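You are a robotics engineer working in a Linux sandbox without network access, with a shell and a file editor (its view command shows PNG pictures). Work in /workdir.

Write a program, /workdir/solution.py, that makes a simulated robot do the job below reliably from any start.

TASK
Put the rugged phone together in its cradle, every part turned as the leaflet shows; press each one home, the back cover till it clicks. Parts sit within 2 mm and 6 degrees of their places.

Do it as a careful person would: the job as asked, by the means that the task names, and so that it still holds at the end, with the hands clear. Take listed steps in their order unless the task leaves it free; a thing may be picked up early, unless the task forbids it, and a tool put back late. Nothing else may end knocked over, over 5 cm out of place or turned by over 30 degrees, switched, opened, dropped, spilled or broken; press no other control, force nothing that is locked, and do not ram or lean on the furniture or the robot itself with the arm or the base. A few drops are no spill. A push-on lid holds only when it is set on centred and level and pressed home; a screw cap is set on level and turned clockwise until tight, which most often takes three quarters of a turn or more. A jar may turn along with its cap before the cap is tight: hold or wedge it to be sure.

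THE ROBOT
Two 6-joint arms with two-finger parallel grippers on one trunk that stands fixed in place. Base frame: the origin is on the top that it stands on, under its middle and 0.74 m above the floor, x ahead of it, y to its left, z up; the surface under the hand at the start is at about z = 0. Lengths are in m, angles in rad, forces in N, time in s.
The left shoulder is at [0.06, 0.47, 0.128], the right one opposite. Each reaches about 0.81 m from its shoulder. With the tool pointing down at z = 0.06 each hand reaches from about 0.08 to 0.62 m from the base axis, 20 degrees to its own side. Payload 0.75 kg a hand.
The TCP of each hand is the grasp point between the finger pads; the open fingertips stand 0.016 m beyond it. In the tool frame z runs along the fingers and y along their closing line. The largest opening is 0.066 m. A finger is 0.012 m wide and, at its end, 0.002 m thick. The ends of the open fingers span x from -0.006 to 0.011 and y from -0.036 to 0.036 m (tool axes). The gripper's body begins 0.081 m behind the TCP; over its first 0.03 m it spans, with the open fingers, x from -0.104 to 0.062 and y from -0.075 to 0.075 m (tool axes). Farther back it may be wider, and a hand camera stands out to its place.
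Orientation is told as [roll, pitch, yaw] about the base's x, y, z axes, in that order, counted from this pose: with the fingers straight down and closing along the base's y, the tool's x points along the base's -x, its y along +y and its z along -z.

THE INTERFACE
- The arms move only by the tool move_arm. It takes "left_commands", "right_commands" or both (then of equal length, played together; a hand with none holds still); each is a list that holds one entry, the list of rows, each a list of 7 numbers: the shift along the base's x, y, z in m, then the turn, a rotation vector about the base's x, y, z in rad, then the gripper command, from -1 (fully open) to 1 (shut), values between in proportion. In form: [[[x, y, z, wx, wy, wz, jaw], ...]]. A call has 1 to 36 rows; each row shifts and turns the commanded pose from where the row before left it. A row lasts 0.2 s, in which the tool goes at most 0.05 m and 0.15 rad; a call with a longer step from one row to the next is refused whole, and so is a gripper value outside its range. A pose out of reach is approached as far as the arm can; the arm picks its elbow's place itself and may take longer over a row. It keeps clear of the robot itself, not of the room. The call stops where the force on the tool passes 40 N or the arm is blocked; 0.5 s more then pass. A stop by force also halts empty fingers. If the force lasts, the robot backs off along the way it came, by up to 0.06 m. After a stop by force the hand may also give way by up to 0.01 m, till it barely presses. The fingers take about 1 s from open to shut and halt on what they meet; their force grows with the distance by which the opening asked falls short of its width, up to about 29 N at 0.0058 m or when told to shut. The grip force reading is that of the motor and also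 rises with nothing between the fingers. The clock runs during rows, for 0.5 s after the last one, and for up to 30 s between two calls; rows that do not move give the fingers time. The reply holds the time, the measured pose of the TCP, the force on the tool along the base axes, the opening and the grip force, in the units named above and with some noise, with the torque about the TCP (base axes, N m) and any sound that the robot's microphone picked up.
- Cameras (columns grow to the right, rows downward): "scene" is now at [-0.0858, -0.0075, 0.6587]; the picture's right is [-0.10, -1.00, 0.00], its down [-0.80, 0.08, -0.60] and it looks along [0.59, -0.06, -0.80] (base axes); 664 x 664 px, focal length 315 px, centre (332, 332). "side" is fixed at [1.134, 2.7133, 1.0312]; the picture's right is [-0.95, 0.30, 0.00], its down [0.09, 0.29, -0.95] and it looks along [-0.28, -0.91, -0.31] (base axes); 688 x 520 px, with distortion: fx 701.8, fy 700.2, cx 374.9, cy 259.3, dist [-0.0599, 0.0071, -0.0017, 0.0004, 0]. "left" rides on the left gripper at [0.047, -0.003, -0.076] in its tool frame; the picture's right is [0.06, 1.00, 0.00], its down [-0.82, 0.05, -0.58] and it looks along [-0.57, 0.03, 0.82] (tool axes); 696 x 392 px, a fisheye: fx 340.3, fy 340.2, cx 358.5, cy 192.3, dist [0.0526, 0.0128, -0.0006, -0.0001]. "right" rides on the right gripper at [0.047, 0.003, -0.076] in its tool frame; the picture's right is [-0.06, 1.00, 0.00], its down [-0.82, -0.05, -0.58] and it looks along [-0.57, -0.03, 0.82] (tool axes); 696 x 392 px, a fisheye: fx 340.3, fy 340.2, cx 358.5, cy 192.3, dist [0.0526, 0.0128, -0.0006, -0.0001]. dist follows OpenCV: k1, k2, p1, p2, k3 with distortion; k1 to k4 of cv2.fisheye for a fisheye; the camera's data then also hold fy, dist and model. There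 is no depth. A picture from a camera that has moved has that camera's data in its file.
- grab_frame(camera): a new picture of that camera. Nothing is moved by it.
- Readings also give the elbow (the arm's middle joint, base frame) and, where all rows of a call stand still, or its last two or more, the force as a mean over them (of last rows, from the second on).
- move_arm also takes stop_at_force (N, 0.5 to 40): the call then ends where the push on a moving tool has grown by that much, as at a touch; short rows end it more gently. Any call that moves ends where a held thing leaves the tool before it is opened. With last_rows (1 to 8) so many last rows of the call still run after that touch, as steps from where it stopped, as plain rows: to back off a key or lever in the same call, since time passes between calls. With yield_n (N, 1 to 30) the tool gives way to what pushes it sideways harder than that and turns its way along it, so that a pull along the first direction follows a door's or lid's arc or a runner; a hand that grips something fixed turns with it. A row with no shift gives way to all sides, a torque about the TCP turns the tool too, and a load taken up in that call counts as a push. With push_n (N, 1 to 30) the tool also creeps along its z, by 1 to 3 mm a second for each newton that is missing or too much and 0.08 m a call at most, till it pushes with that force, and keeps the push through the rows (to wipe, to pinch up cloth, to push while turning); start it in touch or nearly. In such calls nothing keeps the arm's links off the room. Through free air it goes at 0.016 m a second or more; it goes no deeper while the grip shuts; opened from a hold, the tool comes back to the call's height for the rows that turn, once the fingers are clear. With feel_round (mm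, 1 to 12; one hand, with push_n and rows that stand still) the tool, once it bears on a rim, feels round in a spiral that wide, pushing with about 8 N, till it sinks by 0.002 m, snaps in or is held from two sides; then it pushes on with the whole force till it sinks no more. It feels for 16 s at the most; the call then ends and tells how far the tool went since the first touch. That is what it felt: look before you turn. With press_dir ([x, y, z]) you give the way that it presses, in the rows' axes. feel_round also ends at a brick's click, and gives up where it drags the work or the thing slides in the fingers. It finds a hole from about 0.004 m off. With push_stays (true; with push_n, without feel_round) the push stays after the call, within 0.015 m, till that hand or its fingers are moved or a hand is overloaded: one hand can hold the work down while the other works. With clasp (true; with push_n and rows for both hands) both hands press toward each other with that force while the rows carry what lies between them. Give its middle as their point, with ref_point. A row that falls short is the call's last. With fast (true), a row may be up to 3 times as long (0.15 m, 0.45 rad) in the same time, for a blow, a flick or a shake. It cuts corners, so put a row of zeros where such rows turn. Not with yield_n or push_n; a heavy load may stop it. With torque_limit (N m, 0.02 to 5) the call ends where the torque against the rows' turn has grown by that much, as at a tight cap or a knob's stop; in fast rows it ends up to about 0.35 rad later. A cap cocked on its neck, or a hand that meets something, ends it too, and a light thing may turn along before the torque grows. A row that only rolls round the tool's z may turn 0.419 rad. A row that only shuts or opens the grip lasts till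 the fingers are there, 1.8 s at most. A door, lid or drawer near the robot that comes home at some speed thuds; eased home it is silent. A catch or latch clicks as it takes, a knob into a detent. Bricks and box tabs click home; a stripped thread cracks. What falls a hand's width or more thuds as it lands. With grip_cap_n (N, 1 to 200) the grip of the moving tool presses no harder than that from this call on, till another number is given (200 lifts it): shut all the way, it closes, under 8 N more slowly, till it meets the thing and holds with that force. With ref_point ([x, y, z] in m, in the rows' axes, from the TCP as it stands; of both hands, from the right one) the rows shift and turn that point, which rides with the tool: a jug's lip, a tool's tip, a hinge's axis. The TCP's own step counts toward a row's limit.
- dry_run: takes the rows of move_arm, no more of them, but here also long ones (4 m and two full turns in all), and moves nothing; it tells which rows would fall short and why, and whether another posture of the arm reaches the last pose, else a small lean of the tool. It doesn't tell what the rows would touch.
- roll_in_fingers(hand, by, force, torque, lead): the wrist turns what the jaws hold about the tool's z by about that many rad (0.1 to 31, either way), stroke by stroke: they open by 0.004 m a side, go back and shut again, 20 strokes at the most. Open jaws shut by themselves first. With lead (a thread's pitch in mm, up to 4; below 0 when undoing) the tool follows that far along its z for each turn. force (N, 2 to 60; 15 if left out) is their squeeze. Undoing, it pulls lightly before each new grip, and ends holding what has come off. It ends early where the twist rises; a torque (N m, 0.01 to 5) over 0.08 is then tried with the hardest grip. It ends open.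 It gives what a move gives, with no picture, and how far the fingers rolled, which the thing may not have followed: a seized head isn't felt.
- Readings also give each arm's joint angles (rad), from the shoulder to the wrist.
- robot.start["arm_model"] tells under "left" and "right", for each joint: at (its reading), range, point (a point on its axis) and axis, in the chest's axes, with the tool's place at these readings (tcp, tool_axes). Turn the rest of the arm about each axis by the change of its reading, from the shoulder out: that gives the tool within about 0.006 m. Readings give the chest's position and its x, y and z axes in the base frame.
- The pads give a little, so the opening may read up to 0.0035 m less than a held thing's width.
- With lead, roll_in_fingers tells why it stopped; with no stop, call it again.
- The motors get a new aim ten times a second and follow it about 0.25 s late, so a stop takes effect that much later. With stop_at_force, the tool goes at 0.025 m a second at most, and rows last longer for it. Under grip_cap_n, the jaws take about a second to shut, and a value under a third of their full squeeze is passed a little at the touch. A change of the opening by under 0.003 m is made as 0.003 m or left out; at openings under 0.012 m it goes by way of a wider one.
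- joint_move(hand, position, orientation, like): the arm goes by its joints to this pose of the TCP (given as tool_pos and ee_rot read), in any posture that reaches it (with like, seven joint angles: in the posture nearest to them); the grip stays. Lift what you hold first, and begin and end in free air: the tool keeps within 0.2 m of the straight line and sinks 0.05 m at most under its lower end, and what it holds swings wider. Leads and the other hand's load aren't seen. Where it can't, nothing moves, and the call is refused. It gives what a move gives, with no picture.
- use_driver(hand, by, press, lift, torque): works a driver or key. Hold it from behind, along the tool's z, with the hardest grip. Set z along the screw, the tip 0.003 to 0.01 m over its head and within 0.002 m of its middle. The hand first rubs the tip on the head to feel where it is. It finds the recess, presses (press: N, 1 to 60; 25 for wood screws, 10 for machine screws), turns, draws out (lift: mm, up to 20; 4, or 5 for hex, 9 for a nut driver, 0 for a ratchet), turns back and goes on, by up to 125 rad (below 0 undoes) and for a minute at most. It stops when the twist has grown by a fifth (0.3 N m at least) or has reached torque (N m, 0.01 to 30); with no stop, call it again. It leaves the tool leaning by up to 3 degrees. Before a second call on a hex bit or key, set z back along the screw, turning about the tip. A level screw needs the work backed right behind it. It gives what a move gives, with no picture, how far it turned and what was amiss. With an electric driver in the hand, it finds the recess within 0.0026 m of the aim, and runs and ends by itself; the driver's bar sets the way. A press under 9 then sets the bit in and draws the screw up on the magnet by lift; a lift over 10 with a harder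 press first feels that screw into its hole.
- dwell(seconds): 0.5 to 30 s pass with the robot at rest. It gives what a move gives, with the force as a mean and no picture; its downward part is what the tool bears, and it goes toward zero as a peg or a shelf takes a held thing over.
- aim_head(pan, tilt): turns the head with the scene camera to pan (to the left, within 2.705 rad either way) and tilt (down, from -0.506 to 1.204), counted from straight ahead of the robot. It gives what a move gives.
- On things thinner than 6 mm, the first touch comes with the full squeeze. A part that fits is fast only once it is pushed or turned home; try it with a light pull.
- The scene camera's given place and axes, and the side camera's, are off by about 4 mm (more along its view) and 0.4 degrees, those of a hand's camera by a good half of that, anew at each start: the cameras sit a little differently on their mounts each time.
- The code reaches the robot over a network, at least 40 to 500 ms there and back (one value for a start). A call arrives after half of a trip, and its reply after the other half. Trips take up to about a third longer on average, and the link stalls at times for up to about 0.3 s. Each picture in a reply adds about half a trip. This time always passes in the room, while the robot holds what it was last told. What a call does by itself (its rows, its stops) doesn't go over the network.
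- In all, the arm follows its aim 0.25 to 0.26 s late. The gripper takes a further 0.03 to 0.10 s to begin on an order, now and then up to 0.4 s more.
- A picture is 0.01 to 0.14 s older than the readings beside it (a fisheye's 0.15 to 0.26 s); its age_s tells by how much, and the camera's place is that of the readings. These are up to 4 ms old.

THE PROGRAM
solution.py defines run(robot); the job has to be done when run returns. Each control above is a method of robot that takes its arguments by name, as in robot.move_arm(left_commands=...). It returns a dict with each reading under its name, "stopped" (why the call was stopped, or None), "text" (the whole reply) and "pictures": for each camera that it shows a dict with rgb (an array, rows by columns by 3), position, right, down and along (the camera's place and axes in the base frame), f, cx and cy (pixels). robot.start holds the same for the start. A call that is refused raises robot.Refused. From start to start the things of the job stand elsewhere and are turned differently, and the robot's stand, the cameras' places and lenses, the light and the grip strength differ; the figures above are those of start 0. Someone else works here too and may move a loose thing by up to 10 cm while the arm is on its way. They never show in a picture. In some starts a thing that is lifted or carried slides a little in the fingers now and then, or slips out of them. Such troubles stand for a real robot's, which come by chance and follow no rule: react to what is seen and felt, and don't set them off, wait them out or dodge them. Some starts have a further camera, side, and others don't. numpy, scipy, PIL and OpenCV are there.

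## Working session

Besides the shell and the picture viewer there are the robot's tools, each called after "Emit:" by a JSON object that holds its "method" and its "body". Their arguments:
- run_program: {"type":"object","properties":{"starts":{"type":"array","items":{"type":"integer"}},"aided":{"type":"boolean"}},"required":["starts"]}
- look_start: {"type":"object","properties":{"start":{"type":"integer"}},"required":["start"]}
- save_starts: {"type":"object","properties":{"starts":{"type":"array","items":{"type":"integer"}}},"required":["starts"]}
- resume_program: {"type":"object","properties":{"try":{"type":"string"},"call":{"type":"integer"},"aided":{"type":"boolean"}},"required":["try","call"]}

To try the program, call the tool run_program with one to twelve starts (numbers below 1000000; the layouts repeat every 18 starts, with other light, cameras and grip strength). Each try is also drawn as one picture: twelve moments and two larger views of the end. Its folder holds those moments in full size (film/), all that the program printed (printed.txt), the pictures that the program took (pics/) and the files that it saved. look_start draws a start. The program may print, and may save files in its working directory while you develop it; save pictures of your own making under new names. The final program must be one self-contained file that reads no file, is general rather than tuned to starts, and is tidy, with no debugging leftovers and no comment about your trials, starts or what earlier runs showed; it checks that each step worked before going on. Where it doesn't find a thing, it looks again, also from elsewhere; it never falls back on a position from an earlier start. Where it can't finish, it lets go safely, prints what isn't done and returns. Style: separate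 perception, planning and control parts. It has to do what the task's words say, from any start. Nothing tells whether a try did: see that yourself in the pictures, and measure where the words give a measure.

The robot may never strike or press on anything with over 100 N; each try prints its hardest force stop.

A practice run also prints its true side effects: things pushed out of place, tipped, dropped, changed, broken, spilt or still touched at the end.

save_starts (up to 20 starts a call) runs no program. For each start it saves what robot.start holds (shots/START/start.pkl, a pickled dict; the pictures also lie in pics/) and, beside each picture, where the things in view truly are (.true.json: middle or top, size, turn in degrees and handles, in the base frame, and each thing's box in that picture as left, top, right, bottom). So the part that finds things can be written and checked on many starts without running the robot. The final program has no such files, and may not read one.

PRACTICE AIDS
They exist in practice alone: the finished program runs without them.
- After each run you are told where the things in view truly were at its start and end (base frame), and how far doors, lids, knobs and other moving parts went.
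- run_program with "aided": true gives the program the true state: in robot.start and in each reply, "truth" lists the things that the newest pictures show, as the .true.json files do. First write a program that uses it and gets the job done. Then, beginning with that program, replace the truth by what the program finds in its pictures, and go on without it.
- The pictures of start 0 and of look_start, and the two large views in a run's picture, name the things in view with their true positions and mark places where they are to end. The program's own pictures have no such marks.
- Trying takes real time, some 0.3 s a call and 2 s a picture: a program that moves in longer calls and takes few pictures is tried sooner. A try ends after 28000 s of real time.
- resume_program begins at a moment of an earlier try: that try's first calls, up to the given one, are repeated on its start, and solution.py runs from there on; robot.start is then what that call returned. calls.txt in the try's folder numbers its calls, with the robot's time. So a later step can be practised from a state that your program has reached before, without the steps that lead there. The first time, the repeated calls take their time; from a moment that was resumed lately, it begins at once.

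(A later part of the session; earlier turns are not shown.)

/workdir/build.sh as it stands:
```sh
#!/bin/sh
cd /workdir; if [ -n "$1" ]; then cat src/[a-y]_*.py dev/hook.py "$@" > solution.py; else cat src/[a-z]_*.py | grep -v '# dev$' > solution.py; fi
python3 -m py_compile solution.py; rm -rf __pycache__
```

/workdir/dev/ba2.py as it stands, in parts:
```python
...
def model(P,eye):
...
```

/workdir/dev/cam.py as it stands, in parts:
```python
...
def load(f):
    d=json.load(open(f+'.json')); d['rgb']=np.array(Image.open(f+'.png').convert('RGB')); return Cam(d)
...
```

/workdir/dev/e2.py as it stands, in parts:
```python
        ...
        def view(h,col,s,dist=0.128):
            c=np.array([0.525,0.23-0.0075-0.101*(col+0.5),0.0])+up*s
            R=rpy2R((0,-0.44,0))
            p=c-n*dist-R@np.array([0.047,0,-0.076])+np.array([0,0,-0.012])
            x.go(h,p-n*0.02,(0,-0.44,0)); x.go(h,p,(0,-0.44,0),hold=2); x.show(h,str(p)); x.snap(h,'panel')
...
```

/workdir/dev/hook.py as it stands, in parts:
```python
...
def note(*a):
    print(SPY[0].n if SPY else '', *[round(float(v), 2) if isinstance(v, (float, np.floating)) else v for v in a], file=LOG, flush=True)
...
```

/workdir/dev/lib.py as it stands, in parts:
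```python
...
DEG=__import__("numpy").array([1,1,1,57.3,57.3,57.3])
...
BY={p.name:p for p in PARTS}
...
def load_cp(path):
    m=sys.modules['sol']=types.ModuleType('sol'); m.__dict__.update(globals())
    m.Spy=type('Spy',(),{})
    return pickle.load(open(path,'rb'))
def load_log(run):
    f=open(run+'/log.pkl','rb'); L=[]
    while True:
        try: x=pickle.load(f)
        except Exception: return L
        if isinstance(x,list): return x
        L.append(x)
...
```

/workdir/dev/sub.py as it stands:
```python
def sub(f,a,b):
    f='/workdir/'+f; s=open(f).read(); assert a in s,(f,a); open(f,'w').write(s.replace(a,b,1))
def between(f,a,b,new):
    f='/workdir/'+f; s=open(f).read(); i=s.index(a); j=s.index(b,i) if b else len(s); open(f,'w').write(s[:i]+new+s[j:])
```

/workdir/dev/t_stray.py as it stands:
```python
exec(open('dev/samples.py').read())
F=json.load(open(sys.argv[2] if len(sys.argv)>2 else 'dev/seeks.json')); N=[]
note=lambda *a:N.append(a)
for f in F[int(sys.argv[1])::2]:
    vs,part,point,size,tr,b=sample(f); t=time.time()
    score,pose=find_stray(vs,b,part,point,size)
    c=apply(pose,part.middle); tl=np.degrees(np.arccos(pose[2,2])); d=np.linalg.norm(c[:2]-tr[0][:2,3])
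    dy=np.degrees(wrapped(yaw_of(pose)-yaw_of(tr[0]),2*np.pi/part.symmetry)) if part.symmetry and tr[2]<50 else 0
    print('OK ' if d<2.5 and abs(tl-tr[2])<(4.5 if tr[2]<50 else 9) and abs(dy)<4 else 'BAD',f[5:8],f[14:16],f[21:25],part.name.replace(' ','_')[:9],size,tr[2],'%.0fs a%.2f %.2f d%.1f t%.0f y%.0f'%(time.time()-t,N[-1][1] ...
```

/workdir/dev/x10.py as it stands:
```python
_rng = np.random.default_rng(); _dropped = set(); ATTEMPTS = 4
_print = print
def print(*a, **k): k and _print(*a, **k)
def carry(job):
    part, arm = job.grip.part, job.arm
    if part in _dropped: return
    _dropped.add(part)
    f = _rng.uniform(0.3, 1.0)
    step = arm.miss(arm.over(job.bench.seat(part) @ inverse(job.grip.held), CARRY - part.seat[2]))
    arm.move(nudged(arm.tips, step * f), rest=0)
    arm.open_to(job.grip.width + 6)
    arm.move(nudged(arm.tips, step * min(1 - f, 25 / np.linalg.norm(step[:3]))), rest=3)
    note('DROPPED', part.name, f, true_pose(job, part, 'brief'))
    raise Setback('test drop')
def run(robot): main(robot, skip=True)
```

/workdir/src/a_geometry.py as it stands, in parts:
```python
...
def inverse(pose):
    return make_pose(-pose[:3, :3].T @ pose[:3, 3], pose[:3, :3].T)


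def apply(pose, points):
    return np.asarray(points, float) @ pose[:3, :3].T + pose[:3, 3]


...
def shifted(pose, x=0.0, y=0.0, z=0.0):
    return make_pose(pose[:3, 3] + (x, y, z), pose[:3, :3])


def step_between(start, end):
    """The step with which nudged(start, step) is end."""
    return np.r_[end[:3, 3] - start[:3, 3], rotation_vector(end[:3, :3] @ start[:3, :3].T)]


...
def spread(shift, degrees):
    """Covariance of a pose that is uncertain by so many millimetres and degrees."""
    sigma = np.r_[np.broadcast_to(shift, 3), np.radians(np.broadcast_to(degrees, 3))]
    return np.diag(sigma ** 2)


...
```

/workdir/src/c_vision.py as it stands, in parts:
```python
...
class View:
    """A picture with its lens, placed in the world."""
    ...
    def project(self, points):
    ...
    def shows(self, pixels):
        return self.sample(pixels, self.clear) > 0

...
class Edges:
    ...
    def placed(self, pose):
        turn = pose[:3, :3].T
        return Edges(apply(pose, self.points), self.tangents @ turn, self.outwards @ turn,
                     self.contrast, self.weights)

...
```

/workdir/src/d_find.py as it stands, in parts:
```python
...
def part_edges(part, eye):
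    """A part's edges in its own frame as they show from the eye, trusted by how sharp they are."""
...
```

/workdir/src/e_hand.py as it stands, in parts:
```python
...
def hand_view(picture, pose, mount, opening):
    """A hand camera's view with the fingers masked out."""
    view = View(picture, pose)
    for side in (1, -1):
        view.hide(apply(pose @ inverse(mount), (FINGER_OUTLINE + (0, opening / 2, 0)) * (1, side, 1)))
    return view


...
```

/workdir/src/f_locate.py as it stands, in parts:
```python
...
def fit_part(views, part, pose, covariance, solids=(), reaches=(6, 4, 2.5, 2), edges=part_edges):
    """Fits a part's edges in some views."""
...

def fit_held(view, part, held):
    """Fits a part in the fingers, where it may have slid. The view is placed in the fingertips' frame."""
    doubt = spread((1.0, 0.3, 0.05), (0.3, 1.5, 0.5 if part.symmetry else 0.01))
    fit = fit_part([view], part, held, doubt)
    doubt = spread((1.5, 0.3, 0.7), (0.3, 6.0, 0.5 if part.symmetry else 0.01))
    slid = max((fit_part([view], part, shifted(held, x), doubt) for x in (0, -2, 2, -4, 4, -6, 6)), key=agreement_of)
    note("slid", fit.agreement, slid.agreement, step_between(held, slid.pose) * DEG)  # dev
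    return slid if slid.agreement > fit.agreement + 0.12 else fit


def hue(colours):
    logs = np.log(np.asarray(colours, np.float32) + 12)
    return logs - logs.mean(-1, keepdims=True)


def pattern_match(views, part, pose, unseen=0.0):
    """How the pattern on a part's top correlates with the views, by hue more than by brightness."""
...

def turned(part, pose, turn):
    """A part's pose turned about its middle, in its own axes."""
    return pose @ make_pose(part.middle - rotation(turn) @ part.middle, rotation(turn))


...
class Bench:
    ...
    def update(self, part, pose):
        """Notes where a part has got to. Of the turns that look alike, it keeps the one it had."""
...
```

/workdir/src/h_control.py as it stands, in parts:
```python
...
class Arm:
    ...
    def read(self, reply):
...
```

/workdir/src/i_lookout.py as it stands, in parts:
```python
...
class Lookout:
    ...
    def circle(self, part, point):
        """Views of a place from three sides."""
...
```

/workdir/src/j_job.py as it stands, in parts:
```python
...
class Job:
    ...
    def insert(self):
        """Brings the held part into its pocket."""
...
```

```bash
cd /workdir && python3 dev/summ.py 027 1; grep -n -B12 -A12 SETBACK runs/027_start28/notes.txt | cut -c1-200
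```

```text
027_start28 cardrea 188 slid 0.83 0.99 [-4.24  0.    0.02  0.    6.63 -0.03]
027_start28 cardrea 198 slid 0.79 0.91 [ 2.66  0.   -0.1   0.01 -0.48 -0.05]
027_start28 shieldcan 244 slid 0.58 0.69 [-0.61  0.   -0.42  0.03 -2.19 -0.12]
027_start28 backcov 784 slid 0.28 0.39 [-2.85  0.04  0.15 -0.11  5.78 -0.29]
027_start28 784 SETBACK back cover it sits askew in the fingers
027_start28 785 set down [220.  -5.  10.]
027_start28 810 SEEK back cover 3 1.74 [220.9   -5.11   9.45] 0.14 (array([ 0.1 ,  0.11,  0.55, -0.4 ]), 'tilt', 0)
027_start29 shieldcan 315 slid 0.65 0.92 [-1.43 -0.    0.26  0.02 12.5  -0.09]
- | cradle 0.77..0.79 first 0.91..0.98 rss 243.00..248.00 cpu 73.60..86.55
mainboa | npick 2 like 0.83..0.84 loc 0.78..0.89 mark 0.63..0.65 dmark 0.52..0.54 ngate 2 hold 0.74..0.77 nDEPTH 2 seated 0.82..0.86 off 0.27..0.57 felt 0.37..0.62 vis 0.48..0.51 tilt 1.01..1.10
storagemod | npick 2 like 0.72..0.74 loc 0.84..0.94 mark 0.81..0.83 dmark -0.02..-0.01 ngate 4 hold 0.65..0.96 nDEPTH 3 nFELT 1 seated 0.97..0.97 off 0.75..0.75
cardrea | npick 2 like 0.92..0.94 loc 0.97..1.00 mark 0.66..0.75 dmark 0.00..0.00 ngate 3 hold 0.79..0.98 nDEPTH 2
shieldcan | npick 2 like 0.93..0.95 loc 0.93..0.97 mark 0.77..0.83 dmark 0.00..0.00 ngate 2 hold 0.58..0.96 nDEPTH 2
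widecam | npick 2 like 0.91..0.92 loc 0.98..1.00 mark 0.91..0.91 dmark 0.00..0.00 ngate 2 hold 0.90..0.98 nDEPTH 2
maincam | npick 2 like 0.92..0.92 loc 0.87..1.00 mark 0.90..0.90 dmark 0.00..0.00 ngate 2 hold 0.61..0.93 nDEPTH 2
earpiece | npick 2 like 0.87..0.89 loc 0.99..1.00 mark 0.89..0.90 dmark 0.00..0.00 ngate 2 hold 0.91..0.96 nDEPTH 2 seated 0.95..1.00 off 0.23..0.53 felt -0.22..-0.02 vis 0.11..0.24 tilt 0.13..0.81
frontcam | npick 2 like 0.92..0.94 loc 0.97..0.99 mark 0.87..0.91 dmark 0.00..0.00 ngate 2 hold 0.95..1.00 nDEPTH 2
earphonesoc | npick 2 like 0.91..0.92 loc 0.99..0.99 mark 0.82..0.89 dmark 0.00..0.00 ngate 2 hold 0.94..1.00 nDEPTH 2 seated 0.97..1.00 off 0.25..0.38 felt -0.16..-0.08 vis -0.19..0.24 tilt 0.33..0.42
chargingboa | npick 2 like 0.78..0.79 loc 0.59..0.84 mark 0.75..0.77 dmark 0.35..0.39 ngate 3 hold 0.67..0.83 nDEPTH 4 nFELT 2 seated 0.60..0.73 off 0.26..1.02
coinmot | npick 2 like 0.82..0.84 loc 0.90..1.00 mark 0.63..0.76 dmark 0.00..0.00 ngate 4 hold 0.77..1.00 nDEPTH 2 seated 0.85..0.96 off 0.19..0.47 felt -0.66..-0.42 vis -0.06..-0.00 tilt 0.39..0.55
loudspeaker | npick 2 like 0.83..0.86 loc 0.82..0.88 mark 0.86..0.89 dmark 0.00..0.00 ngate 2 hold 0.83..0.97 nDEPTH 2 seated 0.74..0.91 off 0.11..0.95 felt -0.42..-0.12 vis 0.42..0.61 tilt 0.61..0.89
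battery | npick 2 like 0.76..0.77 loc 0.76..0.83 mark 0.49..0.51 dmark 0.56..0.58 ngate 3 hold 0.66..0.89 nDEPTH 2 seated 0.93..0.96 off 0.17..1.04 felt -0.34..-0.23 vis 0.33..0.53 tilt 0.07..0.31
backcov | npick 3 like 0.82..0.82 loc 0.93..0.98 mark 0.78..0.81 dmark 0.29..0.49 ngate 3 hold 0.28..0.92 nDEPTH 2 nFELT 1
540-770 gate [-1.22  0.17 -1.15  0.23 -0.18  0.12]
541-775 glide [ 0.07  0.48 -0.1   0.2  -0.13  0.18] [-0.1 -0.1  1. ]
542-776 rested [ 0.54 -0.09  0.27 -0.03 -0.14  0.36] [-0.43  1.39 -0.7 ]
543-777 grip 32.4 34 [ 0.84 -0.64  0.33 -0.19 -0.21  0.37] [-0.39  1.75  0.03]
544-779 look right seen 0 0.00 [0. 0. 0. 0. 0. 0.]
545-779 slid 0.91 0.91 [ 0.   -0.1  -0.2   0.03  0.18 -0.15]
546-779 hold 125.6 0.91 [-1.05 -0.11 12.82] [-0.06 -0.11 -0.04 -0.05  0.23 -0.11] 32.4
547-779 CHECKPOINT
548-782 hover [ 1.29 -0.1   0.98  0.01 -0.22 -0.18]
549-784 look right seen 0 0.00 [0. 0. 0. 0. 0. 0.]
550-784 slid 0.28 0.39 [-2.85  0.04  0.15 -0.11  5.78 -0.29]
551-784 hold 124.6 0.28 [-0.35 -0.02 12.86] [ 0.64 -0.02  0.    0.11  0.2  -1.08] 32.2
552:784 SETBACK back cover it sits askew in the fingers
553-784 CHECKPOINT
554-785 set down [220.  -5.  10.]
555-788 hover [-1.37  0.31  2.73  0.03  0.13  0.18]
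556-798 laid [-0.73  0.64 -0.56 -0.17  0.23  0.88] [-0.48 -0.81  5.4 ]
557-806 look right seen 0 0.00 [0. 0. 0. 0. 0. 0.]
558-808 look right seen 71 0.82 [ 0.    0.02 -0.09 -0.01  0.   -0.02]
559-810 look right seen 131 0.87 [-0.31 -0.06 -0.13 -0.01  0.02  0.02]
560-810 stray 0.8 0.9
561-810 SEEK back cover 3 1.74 [220.9   -5.11   9.45] 0.14 (array([ 0.1 ,  0.11,  0.55, -0.4 ]), 'tilt', 0)
562-810 pick back cover right [ 0.    0.14 -0.99] (0, 0) 14
563-812 look right seen 49 0.89 [-0.06 -0.12 -0.15 -0.02 -0.02  0.02]
564-812 likeness 0.82
```

```bash
cd /workdir && python3 - <<'E'
import cv2,numpy as np
a=[cv2.imread('runs/027_start28/ov%04d.png'%n) for n in (779,784,188,198)]
cv2.imwrite('/tmp/a.png',np.hstack(a))
E
grep -n -A14 "pick card reader" runs/027_start28/notes.txt | cut -c1-170 | head -5; sed -n '/pick card reader/,/pick shield/p' runs/027_start28/notes.txt | cut -c1-190
```

```text
108:159 pick card reader left [ 0.    0.14 -0.99] (0, 0) 14
109-161 look left seen 0 0.00 [0. 0. 0. 0. 0. 0.]
110-161 likeness 0.92
111-161 located 39.7 0.99 [-45.   120.11  17.04] 11.98 (array([-0.  , -0.11, -0.04,  0.02]), 'tilt', 0)
112-161 mark card reader 0.69 0.69
159 pick card reader left [ 0.    0.14 -0.99] (0, 0) 14
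161 look left seen 0 0.00 [0. 0. 0. 0. 0. 0.]
161 likeness 0.92
161 located 39.7 0.99 [-45.   120.11  17.04] 11.98 (array([-0.  , -0.11, -0.04,  0.02]), 'tilt', 0)
161 mark card reader 0.69 0.69
162 hover [-0.14  0.07  0.43  0.03  0.04 -0.05]
167 look left seen 0 0.00 [0. 0. 0. 0. 0. 0.]
167 located 79.4 0.97 [-44.92 120.01  16.84] 12.03 (array([-0.08, -0.01,  0.16, -0.03]), 'tilt', 0)
167 mark card reader 0.66 0.66
167 gate [ 1.16  0.46 -0.78  0.28 -0.25  0.08]
170 glide [-0.04  0.25 -0.57  0.06 -0.05 -0.14] [0.7  0.11 0.9 ]
171 rested [ 0.32  0.86 -0.39  0.16 -0.26 -0.29] [-0.82  0.88  0.5 ]
172 grip 18.0 19 [ 0.02  0.86 -0.59  0.16 -0.26 -0.29] [-2.08 -1.52 -0.06]
174 look left seen 0 0.00 [0. 0. 0. 0. 0. 0.]
174 slid 0.92 0.98 [ 0.6  -0.    0.01  0.02  2.87 -0.1 ]
174 hold 19.4 0.92 [ 0.21 -0.    3.57] [ 0.56 -0.    0.    0.02  0.57 -0.1 ] 18.0
174 CHECKPOINT
176 hover [-0.28 -0.81 -1.15 -0.39  0.16  0.05]
178 look left seen 55 0.99 [ 0.09  0.06 -0.08  0.   -0.    0.02]
178 slid 0.96 0.96 [ 0.49 -0.    0.15  0.02  0.93 -0.1 ]
178 hold 19.4 0.96 [ 0.19 -0.    3.57] [ 0.54 -0.    0.    0.02  0.38 -0.09] 18.0
178 phone 154.07 0.8 [-0.86 -0.54  0.25  0.02 -0.02  0.01]
183 glide [ 0.42  1.5  -3.57  0.35  0.29  0.63] [-0.1 -0.1  1.4]
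185 hover [ 1.89 -1.56  1.63  0.11 -0.1  -0.21]
186 hover [-0.49  0.06  0.32  0.1  -0.09 -0.22]
188 look left seen 60 1.00 [-0.14  0.05 -0.06 -0.01  0.02  0.02]
188 slid 0.83 0.99 [-4.24  0.    0.02  0.    6.63 -0.03]
188 hold 20.6 0.99 [-4.59  0.    3.58] [-4.24  0.    0.02  0.    6.63 -0.03] 17.8
188 phone 144.27 0.82 [-0.61 -0.51  0.32  0.02 -0.01  0.05]
194 glide [-0.96  0.26 -4.52  6.17  0.27  0.46] [-0.89 -0.42  6.6 ]
196 hover [ 0.9   1.14  0.7  -0.15 -0.32  0.45]
198 look left seen 55 1.00 [ 0.13 -0.11  0.06 -0.02 -0.02 -0.02]
198 slid 0.79 0.91 [ 2.66  0.   -0.1   0.01 -0.48 -0.05]
198 hold 19.4 0.79 [0.17 0.   3.56] [ 0.52  0.    0.   -0.01  0.26  0.03] 17.8
198 phone 152.37 0.77 [-0.82 -0.28  0.2  -0.02 -0.01 -0.03]
204 glide [ 0.82 -1.3  -3.28 -6.37 -0.37 -0.68] [0.59 0.41 1.4 ]
206 hover [-0.16 -1.35  0.74  0.11 -0.02 -0.02]
208 look left seen 58 1.00 [-0.04  0.05 -0.12 -0.01  0.02  0.  ]
208 slid 0.95 0.95 [-4.19  0.    0.32 -0.01  8.45  0.04]
208 hold 19.4 0.95 [ 0.19 -0.    3.56] [ 0.54 -0.    0.    0.    0.26 -0.01] 17.8
208 phone 153.57 0.77 [-0.65 -0.28  0.26 -0.02 -0.03 -0.04]
213 glide [ 0.14  0.79 -3.08  0.13  0.15  0.06] [ 0.71 -0.29  0.8 ]
219 DEPTH card reader 3.56 -0.5 [-0.07 -0.76] 8.9
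222 CHECKPOINT
222 pick shield can left [-0.   -0.07 -1.  ] (0, 0) 14
```

View /tmp/a.png

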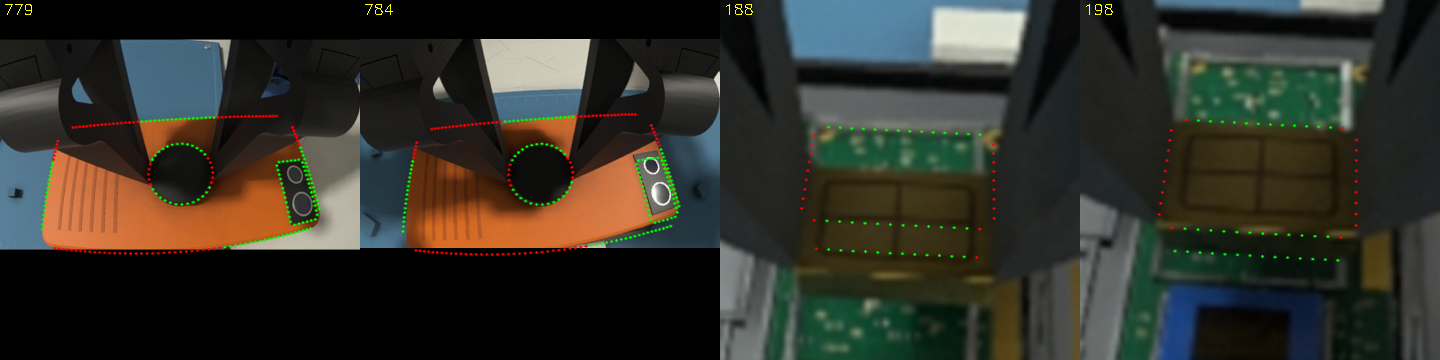

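```bash
cd /workdir && cat dev/lib.py; cat dev/samples.py; cat dev/t_stray.sh; ls dev; ls runs/027_start28 | grep -v '^ov\|^cp' ; du -sh runs/027_start28/log.pkl
```

```text
import glob,pickle,json,sys,time
note=lambda *a:None
DEG=__import__("numpy").array([1,1,1,57.3,57.3,57.3])
for f in sorted(glob.glob('/workdir/src/[a-y]_*.py')): exec(compile(open(f).read(),f,'exec'))
from PIL import Image,ImageDraw
np.set_printoptions(suppress=True,linewidth=200,precision=2)
NAMES={'phone main board':'main board','rugged battery':'battery'}
def truth_of(things):
    T={NAMES.get(t['name'],t['name']):t for t in things}; o=T['phone frame']['centre']
    return {n:level_pose(-(t['centre'][1]-o[1])*1000,(t['centre'][0]-o[0])*1000,t['foot_top_z'][0]*1000,np.radians(t['yaw']+90)) for n,t in T.items() if 'foot_top_z' in t and 'yaw' in t}
def truth(k): return truth_of(json.load(open('/workdir/shots/%d/pics/000_scene.true.json'%k))['things'])
BY={p.name:p for p in PARTS}
import types
def load_cp(path):
    m=sys.modules['sol']=types.ModuleType('sol'); m.__dict__.update(globals())
    m.Spy=type('Spy',(),{})
    return pickle.load(open(path,'rb'))
def load_log(run):
    f=open(run+'/log.pkl','rb'); L=[]
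    while True:
        try: x=pickle.load(f)
        except Exception: return L
        if isinstance(x,list): return x
        L.append(x)
def views_of(run,cp,calls=None,first=0):
    """hand views of a logged run, placed with the checkpoint's calibration"""
    job=load_cp(run+'/'+cp)[0]; L=load_log(run); A={a.name:a for a in job.arms}; out={}
    for n,(name,kw,rep) in enumerate(L,first+1):
        if name=='move_arm':
            for a in A.values(): a.read(rep)
        elif name=='grab_frame' and kw['camera'] in A and (calls is None or n in calls):
            a=A[kw['camera']]; pose,cov=a.model.camera(a.joints)
            out[n]=(hand_view(rep['pictures'][a.name],pose,a.model.mount,a.opening),cov,a.tips,a.opening)
    return job,out
exec(open('dev/lib.py').read())
import re
def sample(f):
    vs,name,point,size,pose,tr,others=load_cp(f); run=f.rsplit('/',1)[0]; n=int(re.findall(r'seek(\d+)',f)[0])
    cp=max((int(re.findall(r'cp(\d+)',c)[0]),c) for c in glob.glob(run+'/cp*.pkl') if int(re.findall(r'cp(\d+)',c)[0])<=n)[1]
    b=load_cp(cp)[0].bench
    for d in ('places','seats','seated'): setattr(b,d,{BY[p.name]:v for p,v in getattr(b,d).items()})
    for v in vs: v.image=v.image.astype(np.float32)
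    return vs,BY[name],point,size,tr,b
cd /workdir; (OMP_NUM_THREADS=1 python3 dev/t_stray.py 0 $1 > /tmp/o0.txt 2>&1 & OMP_NUM_THREADS=1 python3 dev/t_stray.py 1 $1 > /tmp/o1.txt 2>&1; wait); cat /tmp/o0.txt /tmp/o1.txt | sort -k5,5 -k2,4 > /tmp/o.txt
aims.pkl
aims.py
aims2.py
aims3.pkl
aims3.py
aims4.py
an10.py
an11.py
an12.py
an13.py
an14.py
an15.py
an16.py
an17.py
an18.py
an19.py
an20.py
an21.py
an22.py
an23.py
an3.py
an3.txt
an3b.py
an4.py
an8.py
an9.py
ba.pkl
ba.py
ba2.py
cal1.pkl
cal1.py
cal2.pkl
cal2.py
cal3.py
cam.py
collect.py
ctl.py
e1.py
e2.py
e3.py
e4.py
e5.py
fing.pkl
fing.py
fing2.py
hook.py
inst.pkl
kin.py
lib.py
mont.py
parts0.py
plot.py
pm.py
pm2.py
refine.py
samples.py
seeks.json
seeks_neg.json
seekview.py
stray.py
sub.py
summ.py
t1.py
t2.py
t3.py
t4.py
t5.py
t6.py
t7.py
t8.py
t_feat.py
t_stray.py
t_stray.sh
views0.pkl
views0.py
x1.py
x10.py
x2.py
x3.py
x4.py
x5.py
x6.py
x7.py
x8.py
x9.py
xlib.py
zoom.py
calls.txt
film
film.png
log.pkl
notes.txt
pics
printed.txt
seek0810.pkl
solution.py
90M	runs/027_start28/log.pkl
```

```bash
cd /workdir && cat > dev/holds.py <<'E'
# collects in-hand views: (run, call, part name, view at mount, prior held)
exec(open('dev/lib.py').read())
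import re,os
out=[]
for run in sorted(glob.glob('runs/02[0-9]_start*')):
    if not os.path.exists(run+'/notes.txt') or not os.path.exists(run+'/log.pkl'): continue
    N=[l.split() for l in open(run+'/notes.txt')]
    holds=[int(w[0]) for w in N if len(w)>2 and w[1]=='hold']
    cps=sorted(int(re.findall(r'cp(\d+)',c)[0]) for c in glob.glob(run+'/cp*.pkl'))
    if not holds or not cps or not any(len(w)>2 and w[1]=='cradle' for w in N): continue
    L=load_log(run); c=0
    for n in holds:
        cp=max(k for k in cps if k<=n)
        try: job=load_cp(run+'/cp%d.pkl'%cp)[0]
        except Exception as e: print(run,e); break
        if getattr(job,'grip',None) is None: continue
        name,kw,rep=L[n-1]
        if name!='grab_frame': print(run,n,name); continue
        a=job.arm; op=1000*L[n-2][2][a.name+'_grip_width']
        v=hand_view(rep['pictures'][a.name],a.model.mount,a.model.mount,op); v.image=v.image.astype(np.uint8)
        out.append((run,n,job.grip.part.name,vars(v),job.grip.held,op)); c+=1
    print(run,c,len(holds),flush=True)
pickle.dump(out,open('dev/holds.pkl','wb'))
E
time python3 dev/holds.py; ls -la dev/holds.pkl
```

```text
runs/022_start13 4 4
runs/022_start14 24 24
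runs/023_start11 34 34
runs/023_start16 39 39
runs/023_start17 44 44
runs/023_start18 45 45
runs/023_start19 38 38
runs/026_start22 60 60
runs/026_start23 67 67
runs/026_start24 79 79
runs/026_start25 61 61
runs/027_start28 37 37
runs/027_start29 41 41
-rw-r--r-- 1 agent agent 625720731 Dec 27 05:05 dev/holds.pkl
real	0m10.675s
user	0m3.957s
sys	0m2.726s
```

```bash
cd /workdir && cat > dev/t_hold.py <<'E'
exec(open('dev/lib.py').read())
H=pickle.load(open('dev/holds.pkl','rb')); R=[]
def view_of(d):
    v=View.__new__(View); v.__dict__.update(d); v.image=v.image.astype(np.float32); return v
for run,n,name,d,held,op in H:
    part=BY[name]; v=view_of(d)
    doubt = spread((1.0, 0.3, 0.05), (0.3, 1.5, 0.5 if part.symmetry else 0.01))
    fit = fit_part([v], part, held, doubt)
    doubt = spread((1.5, 0.3, 0.7), (0.3, 6.0, 0.5 if part.symmetry else 0.01))
    fits=[fit]+[fit_part([v], part, shifted(held, x), doubt) for x in (0, -2, 2, -4, 4, -6, 6)]
    R.append([(f.pose,f.agreement,pattern_match([v],part,f.pose,-1)) for f in fits])
pickle.dump(R,open('/tmp/R.pkl','wb'))
E
time python3 dev/t_hold.py; cat > /tmp/s.py <<'E'
exec(open('dev/lib.py').read())
H=pickle.load(open('dev/holds.pkl','rb')); R=pickle.load(open('/tmp/R.pkl','rb'))
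import collections
S=collections.defaultdict(list)
for i,((run,n,name,d,held,op),r) in enumerate(zip(H,R)):
    f=r[0]; s=max(r[1:],key=lambda x:x[1]); S[name].append((f[1],f[2]))
    st=step_between(held,s[0])*DEG
    if (s[1]>f[1]+0.05 and abs(st[0]-step_between(held,f[0])[0])>1.0) or f[1]<0.5:
        print(i,run[5:],n,name,'near %.2f %.2f  slid %.2f %.2f'%(f[1],f[2],s[1],s[2]),st[[0,2,4]], 'near dx %.2f'%step_between(held,f[0])[0])
for k,v in S.items(): v=np.array(v); print(k,len(v),np.percentile(v[:,0],[0,10,50,100]),np.percentile(v[:,1],[0,10,50,100]))
E
python3 /tmp/s.py
```

```text
105 023_start17 143 storage module near 0.50 0.21  slid 0.90 0.56 [-1.74 -0.13 -3.36] near dx 0.53
106 023_start17 148 storage module near 0.59 0.26  slid 0.92 0.83 [-1.45 -0.42 -2.32] near dx 0.62
241 026_start22 389 card reader near 0.82 0.57  slid 0.93 0.01 [ 6.28  0.02 -0.85] near dx 0.13
340 026_start23 2010 back cover near 0.47 0.69  slid 0.77 0.71 [1.47 0.09 4.72] near dx 0.63
349 026_start23 2219 back cover near 0.44 0.66  slid 0.51 0.66 [-1.12  1.4   0.78] near dx -0.07
365 026_start24 360 card reader near 0.74 -0.03  slid 0.91 0.03 [-5.82  0.    0.5 ] near dx 0.42
366 026_start24 369 card reader near 0.67 -0.01  slid 0.95 0.58 [-0.99  0.05 -1.93] near dx 0.40
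367 026_start24 379 card reader near 0.76 -0.00  slid 0.88 0.53 [-1.    0.01 -2.42] near dx 0.43
368 026_start24 388 card reader near 0.70 -0.02  slid 0.97 0.05 [-5.34  0.12  7.3 ] near dx 0.39
370 026_start24 419 card reader near 0.68 -0.01  slid 0.98 0.05 [-5.35  0.12  7.29] near dx 0.42
371 026_start24 441 card reader near 0.72 -0.06  slid 1.00 0.58 [-1.09  0.   -2.28] near dx 0.31
372 026_start24 450 card reader near 0.72 0.01  slid 0.94 0.50 [-1.07  0.04 -2.21] near dx 0.30
373 026_start24 460 card reader near 0.72 -0.00  slid 0.90 0.48 [-1.04  0.   -2.35] near dx 0.32
381 026_start24 1004 earpiece near 0.42 -0.12  slid 0.45 -0.20 [-2.26 -0.04 -0.76] near dx -0.29
382 026_start24 1037 earpiece near 0.39 -0.18  slid 0.38 -0.18 [-0.34  0.24  0.86] near dx -0.25
383 026_start24 1040 earpiece near 0.34 -0.17  slid 0.35 -0.47 [5.36 0.19 1.64] near dx -0.18
384 026_start24 1082 earpiece near 0.36 -0.11  slid 0.35 -0.12 [-0.51  0.17  1.57] near dx -0.50
385 026_start24 1085 earpiece near 0.35 -0.07  slid 0.37 -0.41 [-2.5  -0.04  0.09] near dx -0.53
409 026_start24 1878 back cover near 0.48 0.64  slid 0.55 0.65 [-1.36 -0.07 -3.74] near dx -0.64
410 026_start24 1888 back cover near 0.44 0.63  slid 0.56 0.64 [-1.36 -0.11 -3.2 ] near dx -0.95
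411 026_start24 1899 back cover near 0.44 0.66  slid 0.94 0.67 [-1.81 -0.37 -6.4 ] near dx -0.88
412 026_start24 1908 back cover near 0.37 0.65  slid 0.43 0.65 [-1.66  0.06 -2.71] near dx -1.19
413 026_start24 1918 back cover near 0.28 0.61  slid 0.48 0.63 [-2.14  0.15 -3.03] near dx -1.24
414 026_start24 1927 back cover near 0.33 0.64  slid 0.59 0.67 [-3.05 -0.43 -5.36] near dx -0.84
415 026_start24 1952 back cover near 0.41 0.63  slid 0.53 0.64 [-2.2  -0.2  -5.19] near dx -1.83
416 026_start24 1975 back cover near 0.20 0.59  slid 0.48 0.60 [-1.41 -0.42 -8.06] near dx -0.27
417 026_start24 1997 back cover near 0.23 0.51  slid 0.35 0.50 [ 3.52 -1.79 -0.46] near dx 1.70
422 026_start24 2074 back cover near 0.34 0.63  slid 0.44 0.64 [-3.8  -0.75 -8.13] near dx -0.66
425 026_start24 2134 back cover near 0.43 0.65  slid 0.92 0.66 [-1.01 -0.66 -5.74] near dx -0.33
427 026_start24 2153 back cover near 0.43 0.64  slid 0.51 0.65 [-1.75 -0.13 -5.4 ] near dx -1.14
428 026_start24 2165 back cover near 0.37 0.62  slid 0.40 0.62 [-1.06  0.19 -0.02] near dx -0.91
429 026_start24 2179 back cover near 0.42 0.63  slid 0.44 0.63 [-0.4  -0.59  0.32] near dx -0.80
430 026_start24 2201 back cover near 0.44 0.62  slid 0.88 0.66 [-1.12 -1.15 -6.05] near dx -0.43
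431 026_start24 2209 back cover near 0.37 0.65  slid 0.91 0.68 [-1.22 -1.16 -6.45] near dx -0.84
432 026_start24 2214 back cover near 0.38 0.65  slid 0.91 0.67 [-1.69 -1.2  -8.13] near dx -1.20
433 026_start24 2222 back cover near 0.33 0.65  slid 0.89 0.67 [-1.9  -1.19 -9.05] near dx -1.07
501 027_start28 188 card reader near 0.83 0.44  slid 0.99 0.05 [-4.24  0.02  6.63] near dx 0.59
502 027_start28 198 card reader near 0.79 0.46  slid 0.91 0.03 [ 2.66 -0.1  -0.48] near dx 0.52
529 027_start28 784 back cover near 0.28 0.56  slid 0.39 0.57 [-2.85  0.15  5.78] near dx 0.64
main board 45 [0.69 0.72 0.75 0.81] [0.5  0.56 0.59 0.63]
storage module 42 [0.5  0.69 0.93 1.  ] [0.07 0.27 0.84 0.89]
card reader 53 [0.67 0.72 0.92 1.  ] [-0.06 -0.    0.49  0.67]
shield can 38 [0.58 0.8  0.96 1.  ] [0.26 0.33 0.47 0.67]
wide camera 31 [0.6  0.87 0.92 1.  ] [0.85 0.85 0.86 0.88]
main camera 24 [0.57 0.63 0.76 0.94] [0.71 0.74 0.78 0.83]
earpiece 36 [0.34 0.4  0.94 1.  ] [-0.18 -0.09  0.72  0.8 ]
front camera 31 [0.8  0.9  0.96 1.  ] [0.65 0.76 0.86 0.89]
earphone socket 34 [0.83 0.92 0.97 1.  ] [0.7  0.75 0.8  0.84]
charging board 45 [0.54 0.66 0.78 0.96] [0.15 0.17 0.27 0.52]
coin motor 35 [0.72 0.89 0.98 1.  ] [0.31 0.36 0.49 0.78]
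loudspeaker 36 [0.82 0.85 0.94 0.99] [0.12 0.16 0.31 0.84]
battery 44 [0.62 0.67 0.76 0.93] [0.18 0.23 0.4  0.51]
back cover 79 [0.2  0.37 0.81 0.98] [0.51 0.61 0.65 0.85]
real	0m59.068s
user	0m58.879s
sys	0m0.446s
```

```bash
cd /workdir && awk '$1>=1820' runs/026_start24/notes.txt | grep -v ' look \| hover \|slid\|CHECKP' | cut -c1-170 | head -120
```

```text
       [ -0.02,   1.  ,   0.  ,  45.  ],
       [  0.  ,   0.  ,   1.  ,  10.  ],
       [  0.  ,   0.  ,   0.  ,   1.  ]]), 'tilt', 32)
       [  -0.37,    0.93,    0.  ,   56.  ],
       [   0.  ,    0.  ,    1.  ,   10.  ],
       [   0.  ,    0.  ,    0.  ,    1.  ]]), 'tilt', 180)
       [-0.37, -0.93,  0.  , 15.  ],
       [ 0.  ,  0.  ,  1.  , 14.  ],
       [ 0.  ,  0.  ,  0.  ,  1.  ]]), 'tilt', 180)
       [-0.02,  1.  ,  0.  , 24.  ],
       [ 0.  ,  0.  ,  1.  , 17.  ],
       [ 0.  ,  0.  ,  0.  ,  1.  ]]), 'tilt', 4)
1824 glide [ 0.31  0.11 -0.09  0.21  0.02 -0.15] [-0.41 -0.59  0.9 ]
1825 rested [ 0.01 -0.21 -0.02  0.11  0.08  0.08] [ 1.69 -0.43 -0.5 ]
1826 grip 32.0 34 [ 1.25 -0.48 -0.17 -0.02 -0.34  0.22] [-0.08  0.39  0.49]
1828 hold 96.9 0.91 [ 1.3  -0.07 12.61] [-0.06 -0.07 -0.02  0.03 -0.31 -0.02] 32.0
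1829 set down [250.  70.  10.]
1847 pick back cover right [ 0.  0. -1.] (0, 0) 14
1849 likeness 0.79
1849 located 125.2 0.99 [251.24  69.86   9.91] 12.28 (array([-0.24,  0.14,  0.09, -0.28]), 'tilt', 0)
1849 mark 34 0.23
1856 located 239.1 0.96 [251.17  69.87   9.86] 12.26 (array([-0.17,  0.13,  0.14, -0.26]), 'tilt', 0)
1856 mark 48 0.12
1856 gate [ 0.3  -0.25 -0.86  0.13 -0.07 -0.13]
1861 glide [-0.22  0.72 -0.41  0.1  -0.03 -0.18] [-0.3  -0.09  0.3 ]
1862 rested [ 0.41  1.02 -0.37  0.25 -0.24 -0.29] [-1.18  1.12  0.4 ]
1863 grip 32.6 34 [ 0.71  1.32 -0.56  0.27 -0.29 -0.46] [-0.98  0.24  1.64]
1865 hold 84.15 0.91 [-1.28 -0.1  13.02] [-0.1  -0.1  -0.03  0.05 -0.1   0.13] 32.6
1869 hold 84.15 0.91 [-1.19 -0.08 13.01] [-0.01 -0.08 -0.04  0.11 -0.07  0.23] 32.6
1869 phone 0.0 0.0 [-0.65  0.29  0.    0.    0.    0.18]
1874 glide [ 1.14 -0.19 -6.12 -0.02 -0.99  0.09] [-0.89  0.52  8.8 ]
1878 hold 83.75 0.48 [-1.82 -0.25 13.04] [-0.64 -0.25 -0.   -0.03  0.69  0.3 ] 32.6
1878 phone 0.0 0.0 [-0.65  0.29  0.    0.    0.    0.18]
1884 glide [ 1.64  0.84 -5.41  0.78 -0.69 -0.64] [ 0.18 -0.9   9.9 ]
1888 hold 101.6 0.56 [-2.54 -0.28 12.94] [-1.36 -0.28 -0.11  0.21 -3.2   0.59] 32.6
1888 phone 0.0 0.0 [-0.65  0.29  0.    0.    0.    0.18]
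1894 glide [ 1.17 -0.17 -5.48 -4.15 -0.51 -0.18] [-1.63 -1.37  7.7 ]
1899 hold 101.6 0.94 [-2.99 -0.48 12.67] [-1.81 -0.48 -0.37  0.81 -6.4   0.62] 32.6
1899 phone 0.0 0.0 [-0.65  0.29  0.    0.    0.    0.18]
1904 glide [ 1.57 -1.18 -6.01 -3.46 -0.35  0.47] [-0.77  1.32 11.3 ]
1908 hold 85.2 0.37 [-2.37 -0.25 13.04] [-1.19 -0.25 -0.    0.03  0.06  0.5 ] 32.6
1908 phone 0.0 0.0 [-0.65  0.29  0.    0.    0.    0.18]
1913 glide [ 1.39  1.34 -5.52  6.28 -1.29 -0.27] [-1.77  1.44  9.5 ]
1918 hold 105.6 0.48 [-3.32 -0.22 13.19] [-2.14 -0.22  0.15 -0.1  -3.03  0.93] 32.6
1918 phone 0.0 0.0 [-0.65  0.29  0.    0.    0.    0.18]
1923 glide [ 0.36 -1.63 -5.65 -3.34 -0.6   0.47] [-1.07  1.32  7.7 ]
1927 hold 107.3 0.59 [-4.23  0.01 12.62] [-3.05  0.01 -0.43  0.29 -5.36  0.39] 32.6
1927 phone 0.0 0.0 [-0.65  0.29  0.    0.    0.    0.18]
1933 glide [ 0.99  0.17 -4.77 -2.17  0.01 -1.07] [-2.5  -0.05  6.7 ]
1933 DEPTH back cover 12.62 4.65 [0.93 0.65] 6.7
1936 FELT back cover 12.62 4.27 [2.02 1.06] [ 0.94 -3.4   2.15]
1937 lean 6 [-2.26 -3.83 33.15] [-1.   -1.84  4.78] 
1938 lean 12 [-1.1  -3.59 33.06] [-2.39 -1.19 11.53] 
1939 lean 17 [-0.81 -3.5  32.85] [-2.24 -1.14 15.93] 
1940 lean 22 [-0.71 -3.5  32.75] [-1.66 -1.74 18.46] 
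1941 lean 26 [-0.32 -3.37 32.37] [-1.63 -1.77 26.1 ] 
1942 lean 29 [-0.22 -3.37 32.27] [-0.42 -2.32 28.51] 
1943 lean 32 [-0.12 -3.37 32.17] [-2.73 -0.96 33.17] 
1944 lean 34 [-0.15 -3.36 32.07] [-1.36 -2.03 31.25] 
1945 HELDPRESS back cover False [ 0.32  0.37 -3.62 -2.26  0.58  0.54] [ 3.78 -4.42 10.7 ]
1952 hold 102.6 0.53 [-3.38 -0.18 12.85] [-2.2  -0.18 -0.2   0.04 -5.19  0.57] 32.6
1952 phone 0.0 0.0 [-0.65  0.29  0.    0.    0.    0.18]
1957 glide [ 0.33  0.56 -4.51  0.11 -0.41  0.23] [-1.61 -0.37 10.  ]
1957 DEPTH back cover 12.85 4.51 [0.25 0.53] 10.0
1960 FELT back cover 12.85 4.11 [-1.83  0.57] [-2.89 -1.82  4.15]
1961 lean 6 [ 1.23 -2.44 33.22] [-2.24 -2.61  4.95] 
1962 lean 12 [ 1.3  -2.36 33.11] [-3.24 -1.83 10.59] 
1963 lean 17 [ 1.46 -2.07 33.09] [-0.75 -4.01 14.81] 
1964 lean 22 [ 3.32 -2.05 33.05] [-1.64 -3.46 20.28] 
1965 lean 26 [ 6.14 -2.55 32.38] [ 0.34 -3.34 26.14] 
1966 lean 29 [ 6.57 -2.33 32.4 ] [-1.51 -3.01 27.37] 
1967 lean 32 [ 6.67 -2.23 32.3 ] [-2.75 -2.59 29.69] 
1968 lean 34 [ 6.24 -2.01 32.1 ] [-3.14 -2.47 32.42] 
1969 HELDPRESS back cover False [-5.55 -0.37 -3.69  0.36 -0.04 -2.44] [ 1.84 -4.64 10.83]
1975 hold 97.3 0.48 [-2.59 -0.2  12.62] [-1.41 -0.2  -0.42 -0.1  -8.06 -0.36] 32.4
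1975 phone 0.0 0.0 [-0.65  0.29  0.    0.    0.    0.18]
1979 glide [ 0.68 -0.41 -5.46 -2.73 -0.27 -1.36] [-0.6   0.01  7.4 ]
1979 DEPTH back cover 12.62 5.41 [0.59 0.2 ] 7.4
1982 FELT back cover 12.62 5.41 [ 2.46 -0.54] [ 0.15 -1.71  4.68]
1983 lean 6 [-3.14  0.18 34.26] [-0.43 -1.59  6.93] 
1984 lean 12 [-1.18 -0.68 33.91] [ 0.49 -2.53  9.79] 
1985 lean 17 [ 0.62 -2.29 33.53] [ 1.58 -2.73 17.62] 
1986 lean 22 [ 1.42 -1.99 33.36] [-0.68 -1.26 19.95] 
1987 lean 26 [ 1.5  -1.91 33.55] [-0.01 -1.3  23.85] 
1988 lean 29 [ 1.5  -2.01 33.45] [-2.56 -0.56 31.16] 
1989 lean 32 [ 1.6  -2.01 33.45] [-0.3  -1.77 30.26] 
1990 lean 34 [ 1.6  -2.01 33.35] [-3.23 -0.1  34.7 ] 
1991 HELDPRESS back cover False [-1.87  1.36 -5.3  -1.98  0.81 -2.31] [ 5.27 -4.82  8.32]
1997 hold 96.6 0.23 [ 0.52 -0.08 13.05] [ 1.7  -0.08  0.    0.09 -2.69 -0.04] 32.0
1997 SETBACK back cover it sits askew in the fingers
1998 set down [220.  -5.  10.]
2027 mark 46 0.69
2027 stray 0.87 0.97 [223.03  -1.61   9.51] 0.24
2027 SEEK back cover 3 0.92 [223.03  -1.61   9.51] 0.24 (array([-0.03,  0.61,  0.49,  0.46]), 'tilt', 0)
2027 pick back cover right [ 0.  0. -1.] (0, 0) 14
2029 likeness 0.8
2029 located 110.2 0.98 [222.91  -1.46   9.92] 80.57 (array([0.09, 0.46, 0.08, 0.43]), 'tilt', 0)
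2029 mark 16 0.58
2035 located 214.2 0.95 [222.93  -1.57   9.99] 80.49 (array([0.07, 0.57, 0.01, 0.51]), 'tilt', 0)
2035 mark 30 0.61
2035 gate [-0.17  0.31 -0.67  0.04  0.07  0.22]
2039 glide [ 0.58  0.37 -0.5  -0.02  0.04  0.12] [0.71 0.49 1.8 ]
2040 rested [ 1.25  0.69 -0.56 -0.07 -0.19  0.05] [-1.88  1.04 -0.2 ]
2041 grip 32.6 34 [ 1.1   0.82 -0.66  0.07 -0.1   0.06] [-0.74  0.27 -0.16]
2043 hold 86.7 0.91 [ 1.24  0.06 13.13] [ 0.27  0.06 -0.03  0.1  -0.01  0.03] 32.6
2049 hold 95.9 0.91 [ 1.38  0.03 13.11] [ 0.42  0.03 -0.04 -0.01 -0.02  0.05] 32.6
2049 phone 0.0 0.0 [-0.65  0.29  0.    0.    0.    0.18]
2053 glide [ 1.1   0.38 -5.85  0.   -0.43 -0.64] [-0.21 -0.5   7.1 ]
2057 hold 96.6 0.9 [-0.21 -0.16 12.88] [-1.17 -0.16 -0.28  0.31 -5.98  0.37] 32.6
2057 phone 0.0 0.0 [-0.65  0.29  0.    0.    0.    0.18]
2062 glide [ 1.19 -2.15 -5.65 -6.16  0.2   0.96] [-2.1   0.04  9.9 ]
2066 hold 96.6 0.9 [-0.22 -0.08 12.85] [-1.18 -0.08 -0.31  0.07 -5.83  0.33] 32.6
2066 phone 0.0 0.0 [-0.65  0.29  0.    0.    0.    0.18]
2070 glide [ 1.4   0.02 -5.42 -0.02 -0.38  0.01] [-1.48  1.13  8.7 ]
2074 hold 85.7 0.34 [ 0.3  -0.05 13.16] [-0.66 -0.05  0.   -0.01  1.08  0.32] 32.6
2074 SETBACK back cover it sits askew in the fingers
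2075 set down [220.  -5.  10.]
2103 mark 60 0.74
2103 stray 0.88 0.97 [220.29  -5.51   9.6 ] 0.41
2103 SEEK back cover 3 0.92 [220.29  -5.51   9.6 ] 0.41 (array([ 0.71,  0.51,  0.4 , -0.21]), 'tilt', 0)
```

```bash
cd /workdir && cat > /tmp/s.py <<'E'
exec(open('dev/lib.py').read())
H=pickle.load(open('dev/holds.pkl','rb')); R=pickle.load(open('/tmp/R.pkl','rb'))
def view_of(d):
    v=View.__new__(View); v.__dict__.update(d); v.image=v.image.astype(np.float32); return v
def ov(view,part,poses,held,txt):
    c=view.project(apply(held,(0,0,4))); e=part_edges(part,apply(inverse(held),view.position)).placed(held); r=int(max(60,abs(view.project(e.points)-c).max()*1.4)); k=150/r
    im=cv2.warpAffine(view.image.astype(np.uint8),np.array([[-k,0,150+k*c[0]],[0,-k,150+k*c[1]]]),(300,300),flags=cv2.INTER_CUBIC)
    im=np.clip(im.astype(float)*1.5,0,255).astype(np.uint8)
    for pose,col in zip(poses,((255,0,0),(0,255,0))):
        e=part_edges(part,apply(inverse(pose),view.position)).placed(pose); p=view.project(e.points); p=p[view.shows(p)]
        for q in 150-k*(p-c): cv2.circle(im,tuple(np.round(q*8).astype(int).tolist()),8,col,-1,cv2.LINE_AA,3)
    cv2.putText(im,txt,(3,14),0,.5,(255,255,0)); return im
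ims=[]
for i,((run,n,name,d,held,op),r) in enumerate(zip(H,R)):
    f=r[0]; s=max(r[1:],key=lambda x:x[1]); old=s if s[1]>f[1]+0.12 else f
    sc=lambda x:x[1]+0.5*x[2]
    s=max(r[1:],key=sc); new=s if sc(s)>sc(f)+0.15 else f
    if abs(step_between(old[0],new[0])[0])>0.35 and name!='back cover':
        print(i,run[5:],n,name,'old %.2f %.2f'%old[1:],(step_between(held,old[0])*DEG)[[0,2,4]],'new %.2f %.2f'%new[1:],(step_between(held,new[0])*DEG)[[0,2,4]])
        ims.append(ov(view_of(d),BY[name],(old[0],new[0]),held,str(i)))
while len(ims)%6: ims.append(0*ims[0])
cv2.imwrite('/tmp/a.png',np.vstack([np.hstack(ims[k:k+6]) for k in range(0,len(ims),6)])[...,::-1])
E
python3 /tmp/s.py
```

```text
140 023_start17 834 battery old 0.79 0.24 [-0.47 -0.83  0.36] new 0.67 0.24 [-0.86 -0.03 -0.33]
365 026_start24 360 card reader old 0.91 0.03 [-5.82  0.    0.5 ] new 0.86 0.58 [-1.    0.02 -2.03]
367 026_start24 379 card reader old 0.76 -0.00 [ 0.43  0.   -0.23] new 0.88 0.53 [-1.    0.01 -2.42]
501 027_start28 188 card reader old 0.99 0.05 [-4.24  0.02  6.63] new 0.83 0.44 [0.59 0.   0.48]
544 027_start29 315 shield can old 0.92 -0.04 [-1.43  0.26 12.5 ] new 0.76 0.38 [-0.6  -0.37 -3.4 ]
```

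View /tmp/a.png

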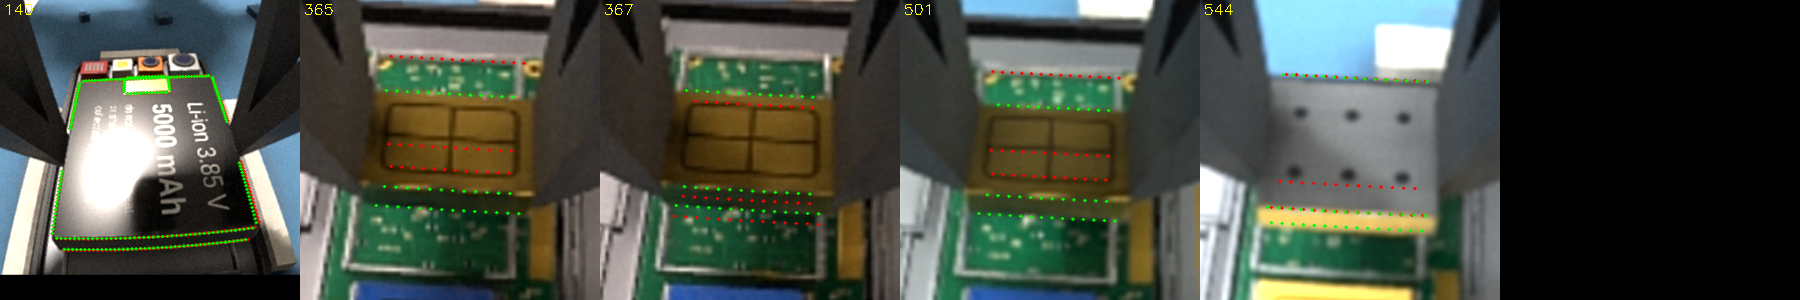

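```bash
cd /workdir && python3 - <<'E'
import sys; sys.path.insert(0,'dev')
from sub import *
between('src/f_locate.py','def fit_held','def hue(','')
sub('src/f_locate.py','def turned(','''def fit_held(view, part, held):
    """Fits a part in the fingers, where it may have slid. The view is placed in the fingertips' frame."""
    def merit(fit):
        return fit.agreement + 0.5 * pattern_match([view], part, fit.pose)

    doubt = spread((1.0, 0.3, 0.05), (0.3, 1.5, 0.5 if part.symmetry else 0.01))
    fit = fit_part([view], part, held, doubt)
    doubt = spread((1.5, 0.3, 0.7), (0.3, 6.0, 0.5 if part.symmetry else 0.01))
    slid = max((fit_part([view], part, shifted(held, x), doubt) for x in (0, -2, 2, -4, 4, -6, 6)), key=merit)
    note("slid", merit(fit), merit(slid), step_between(held, slid.pose) * DEG)  # dev
    return slid if merit(slid) > merit(fit) + 0.12 else fit


def turned(''')
E
./build.sh dev/x10.py
```

```text
(no output)
```

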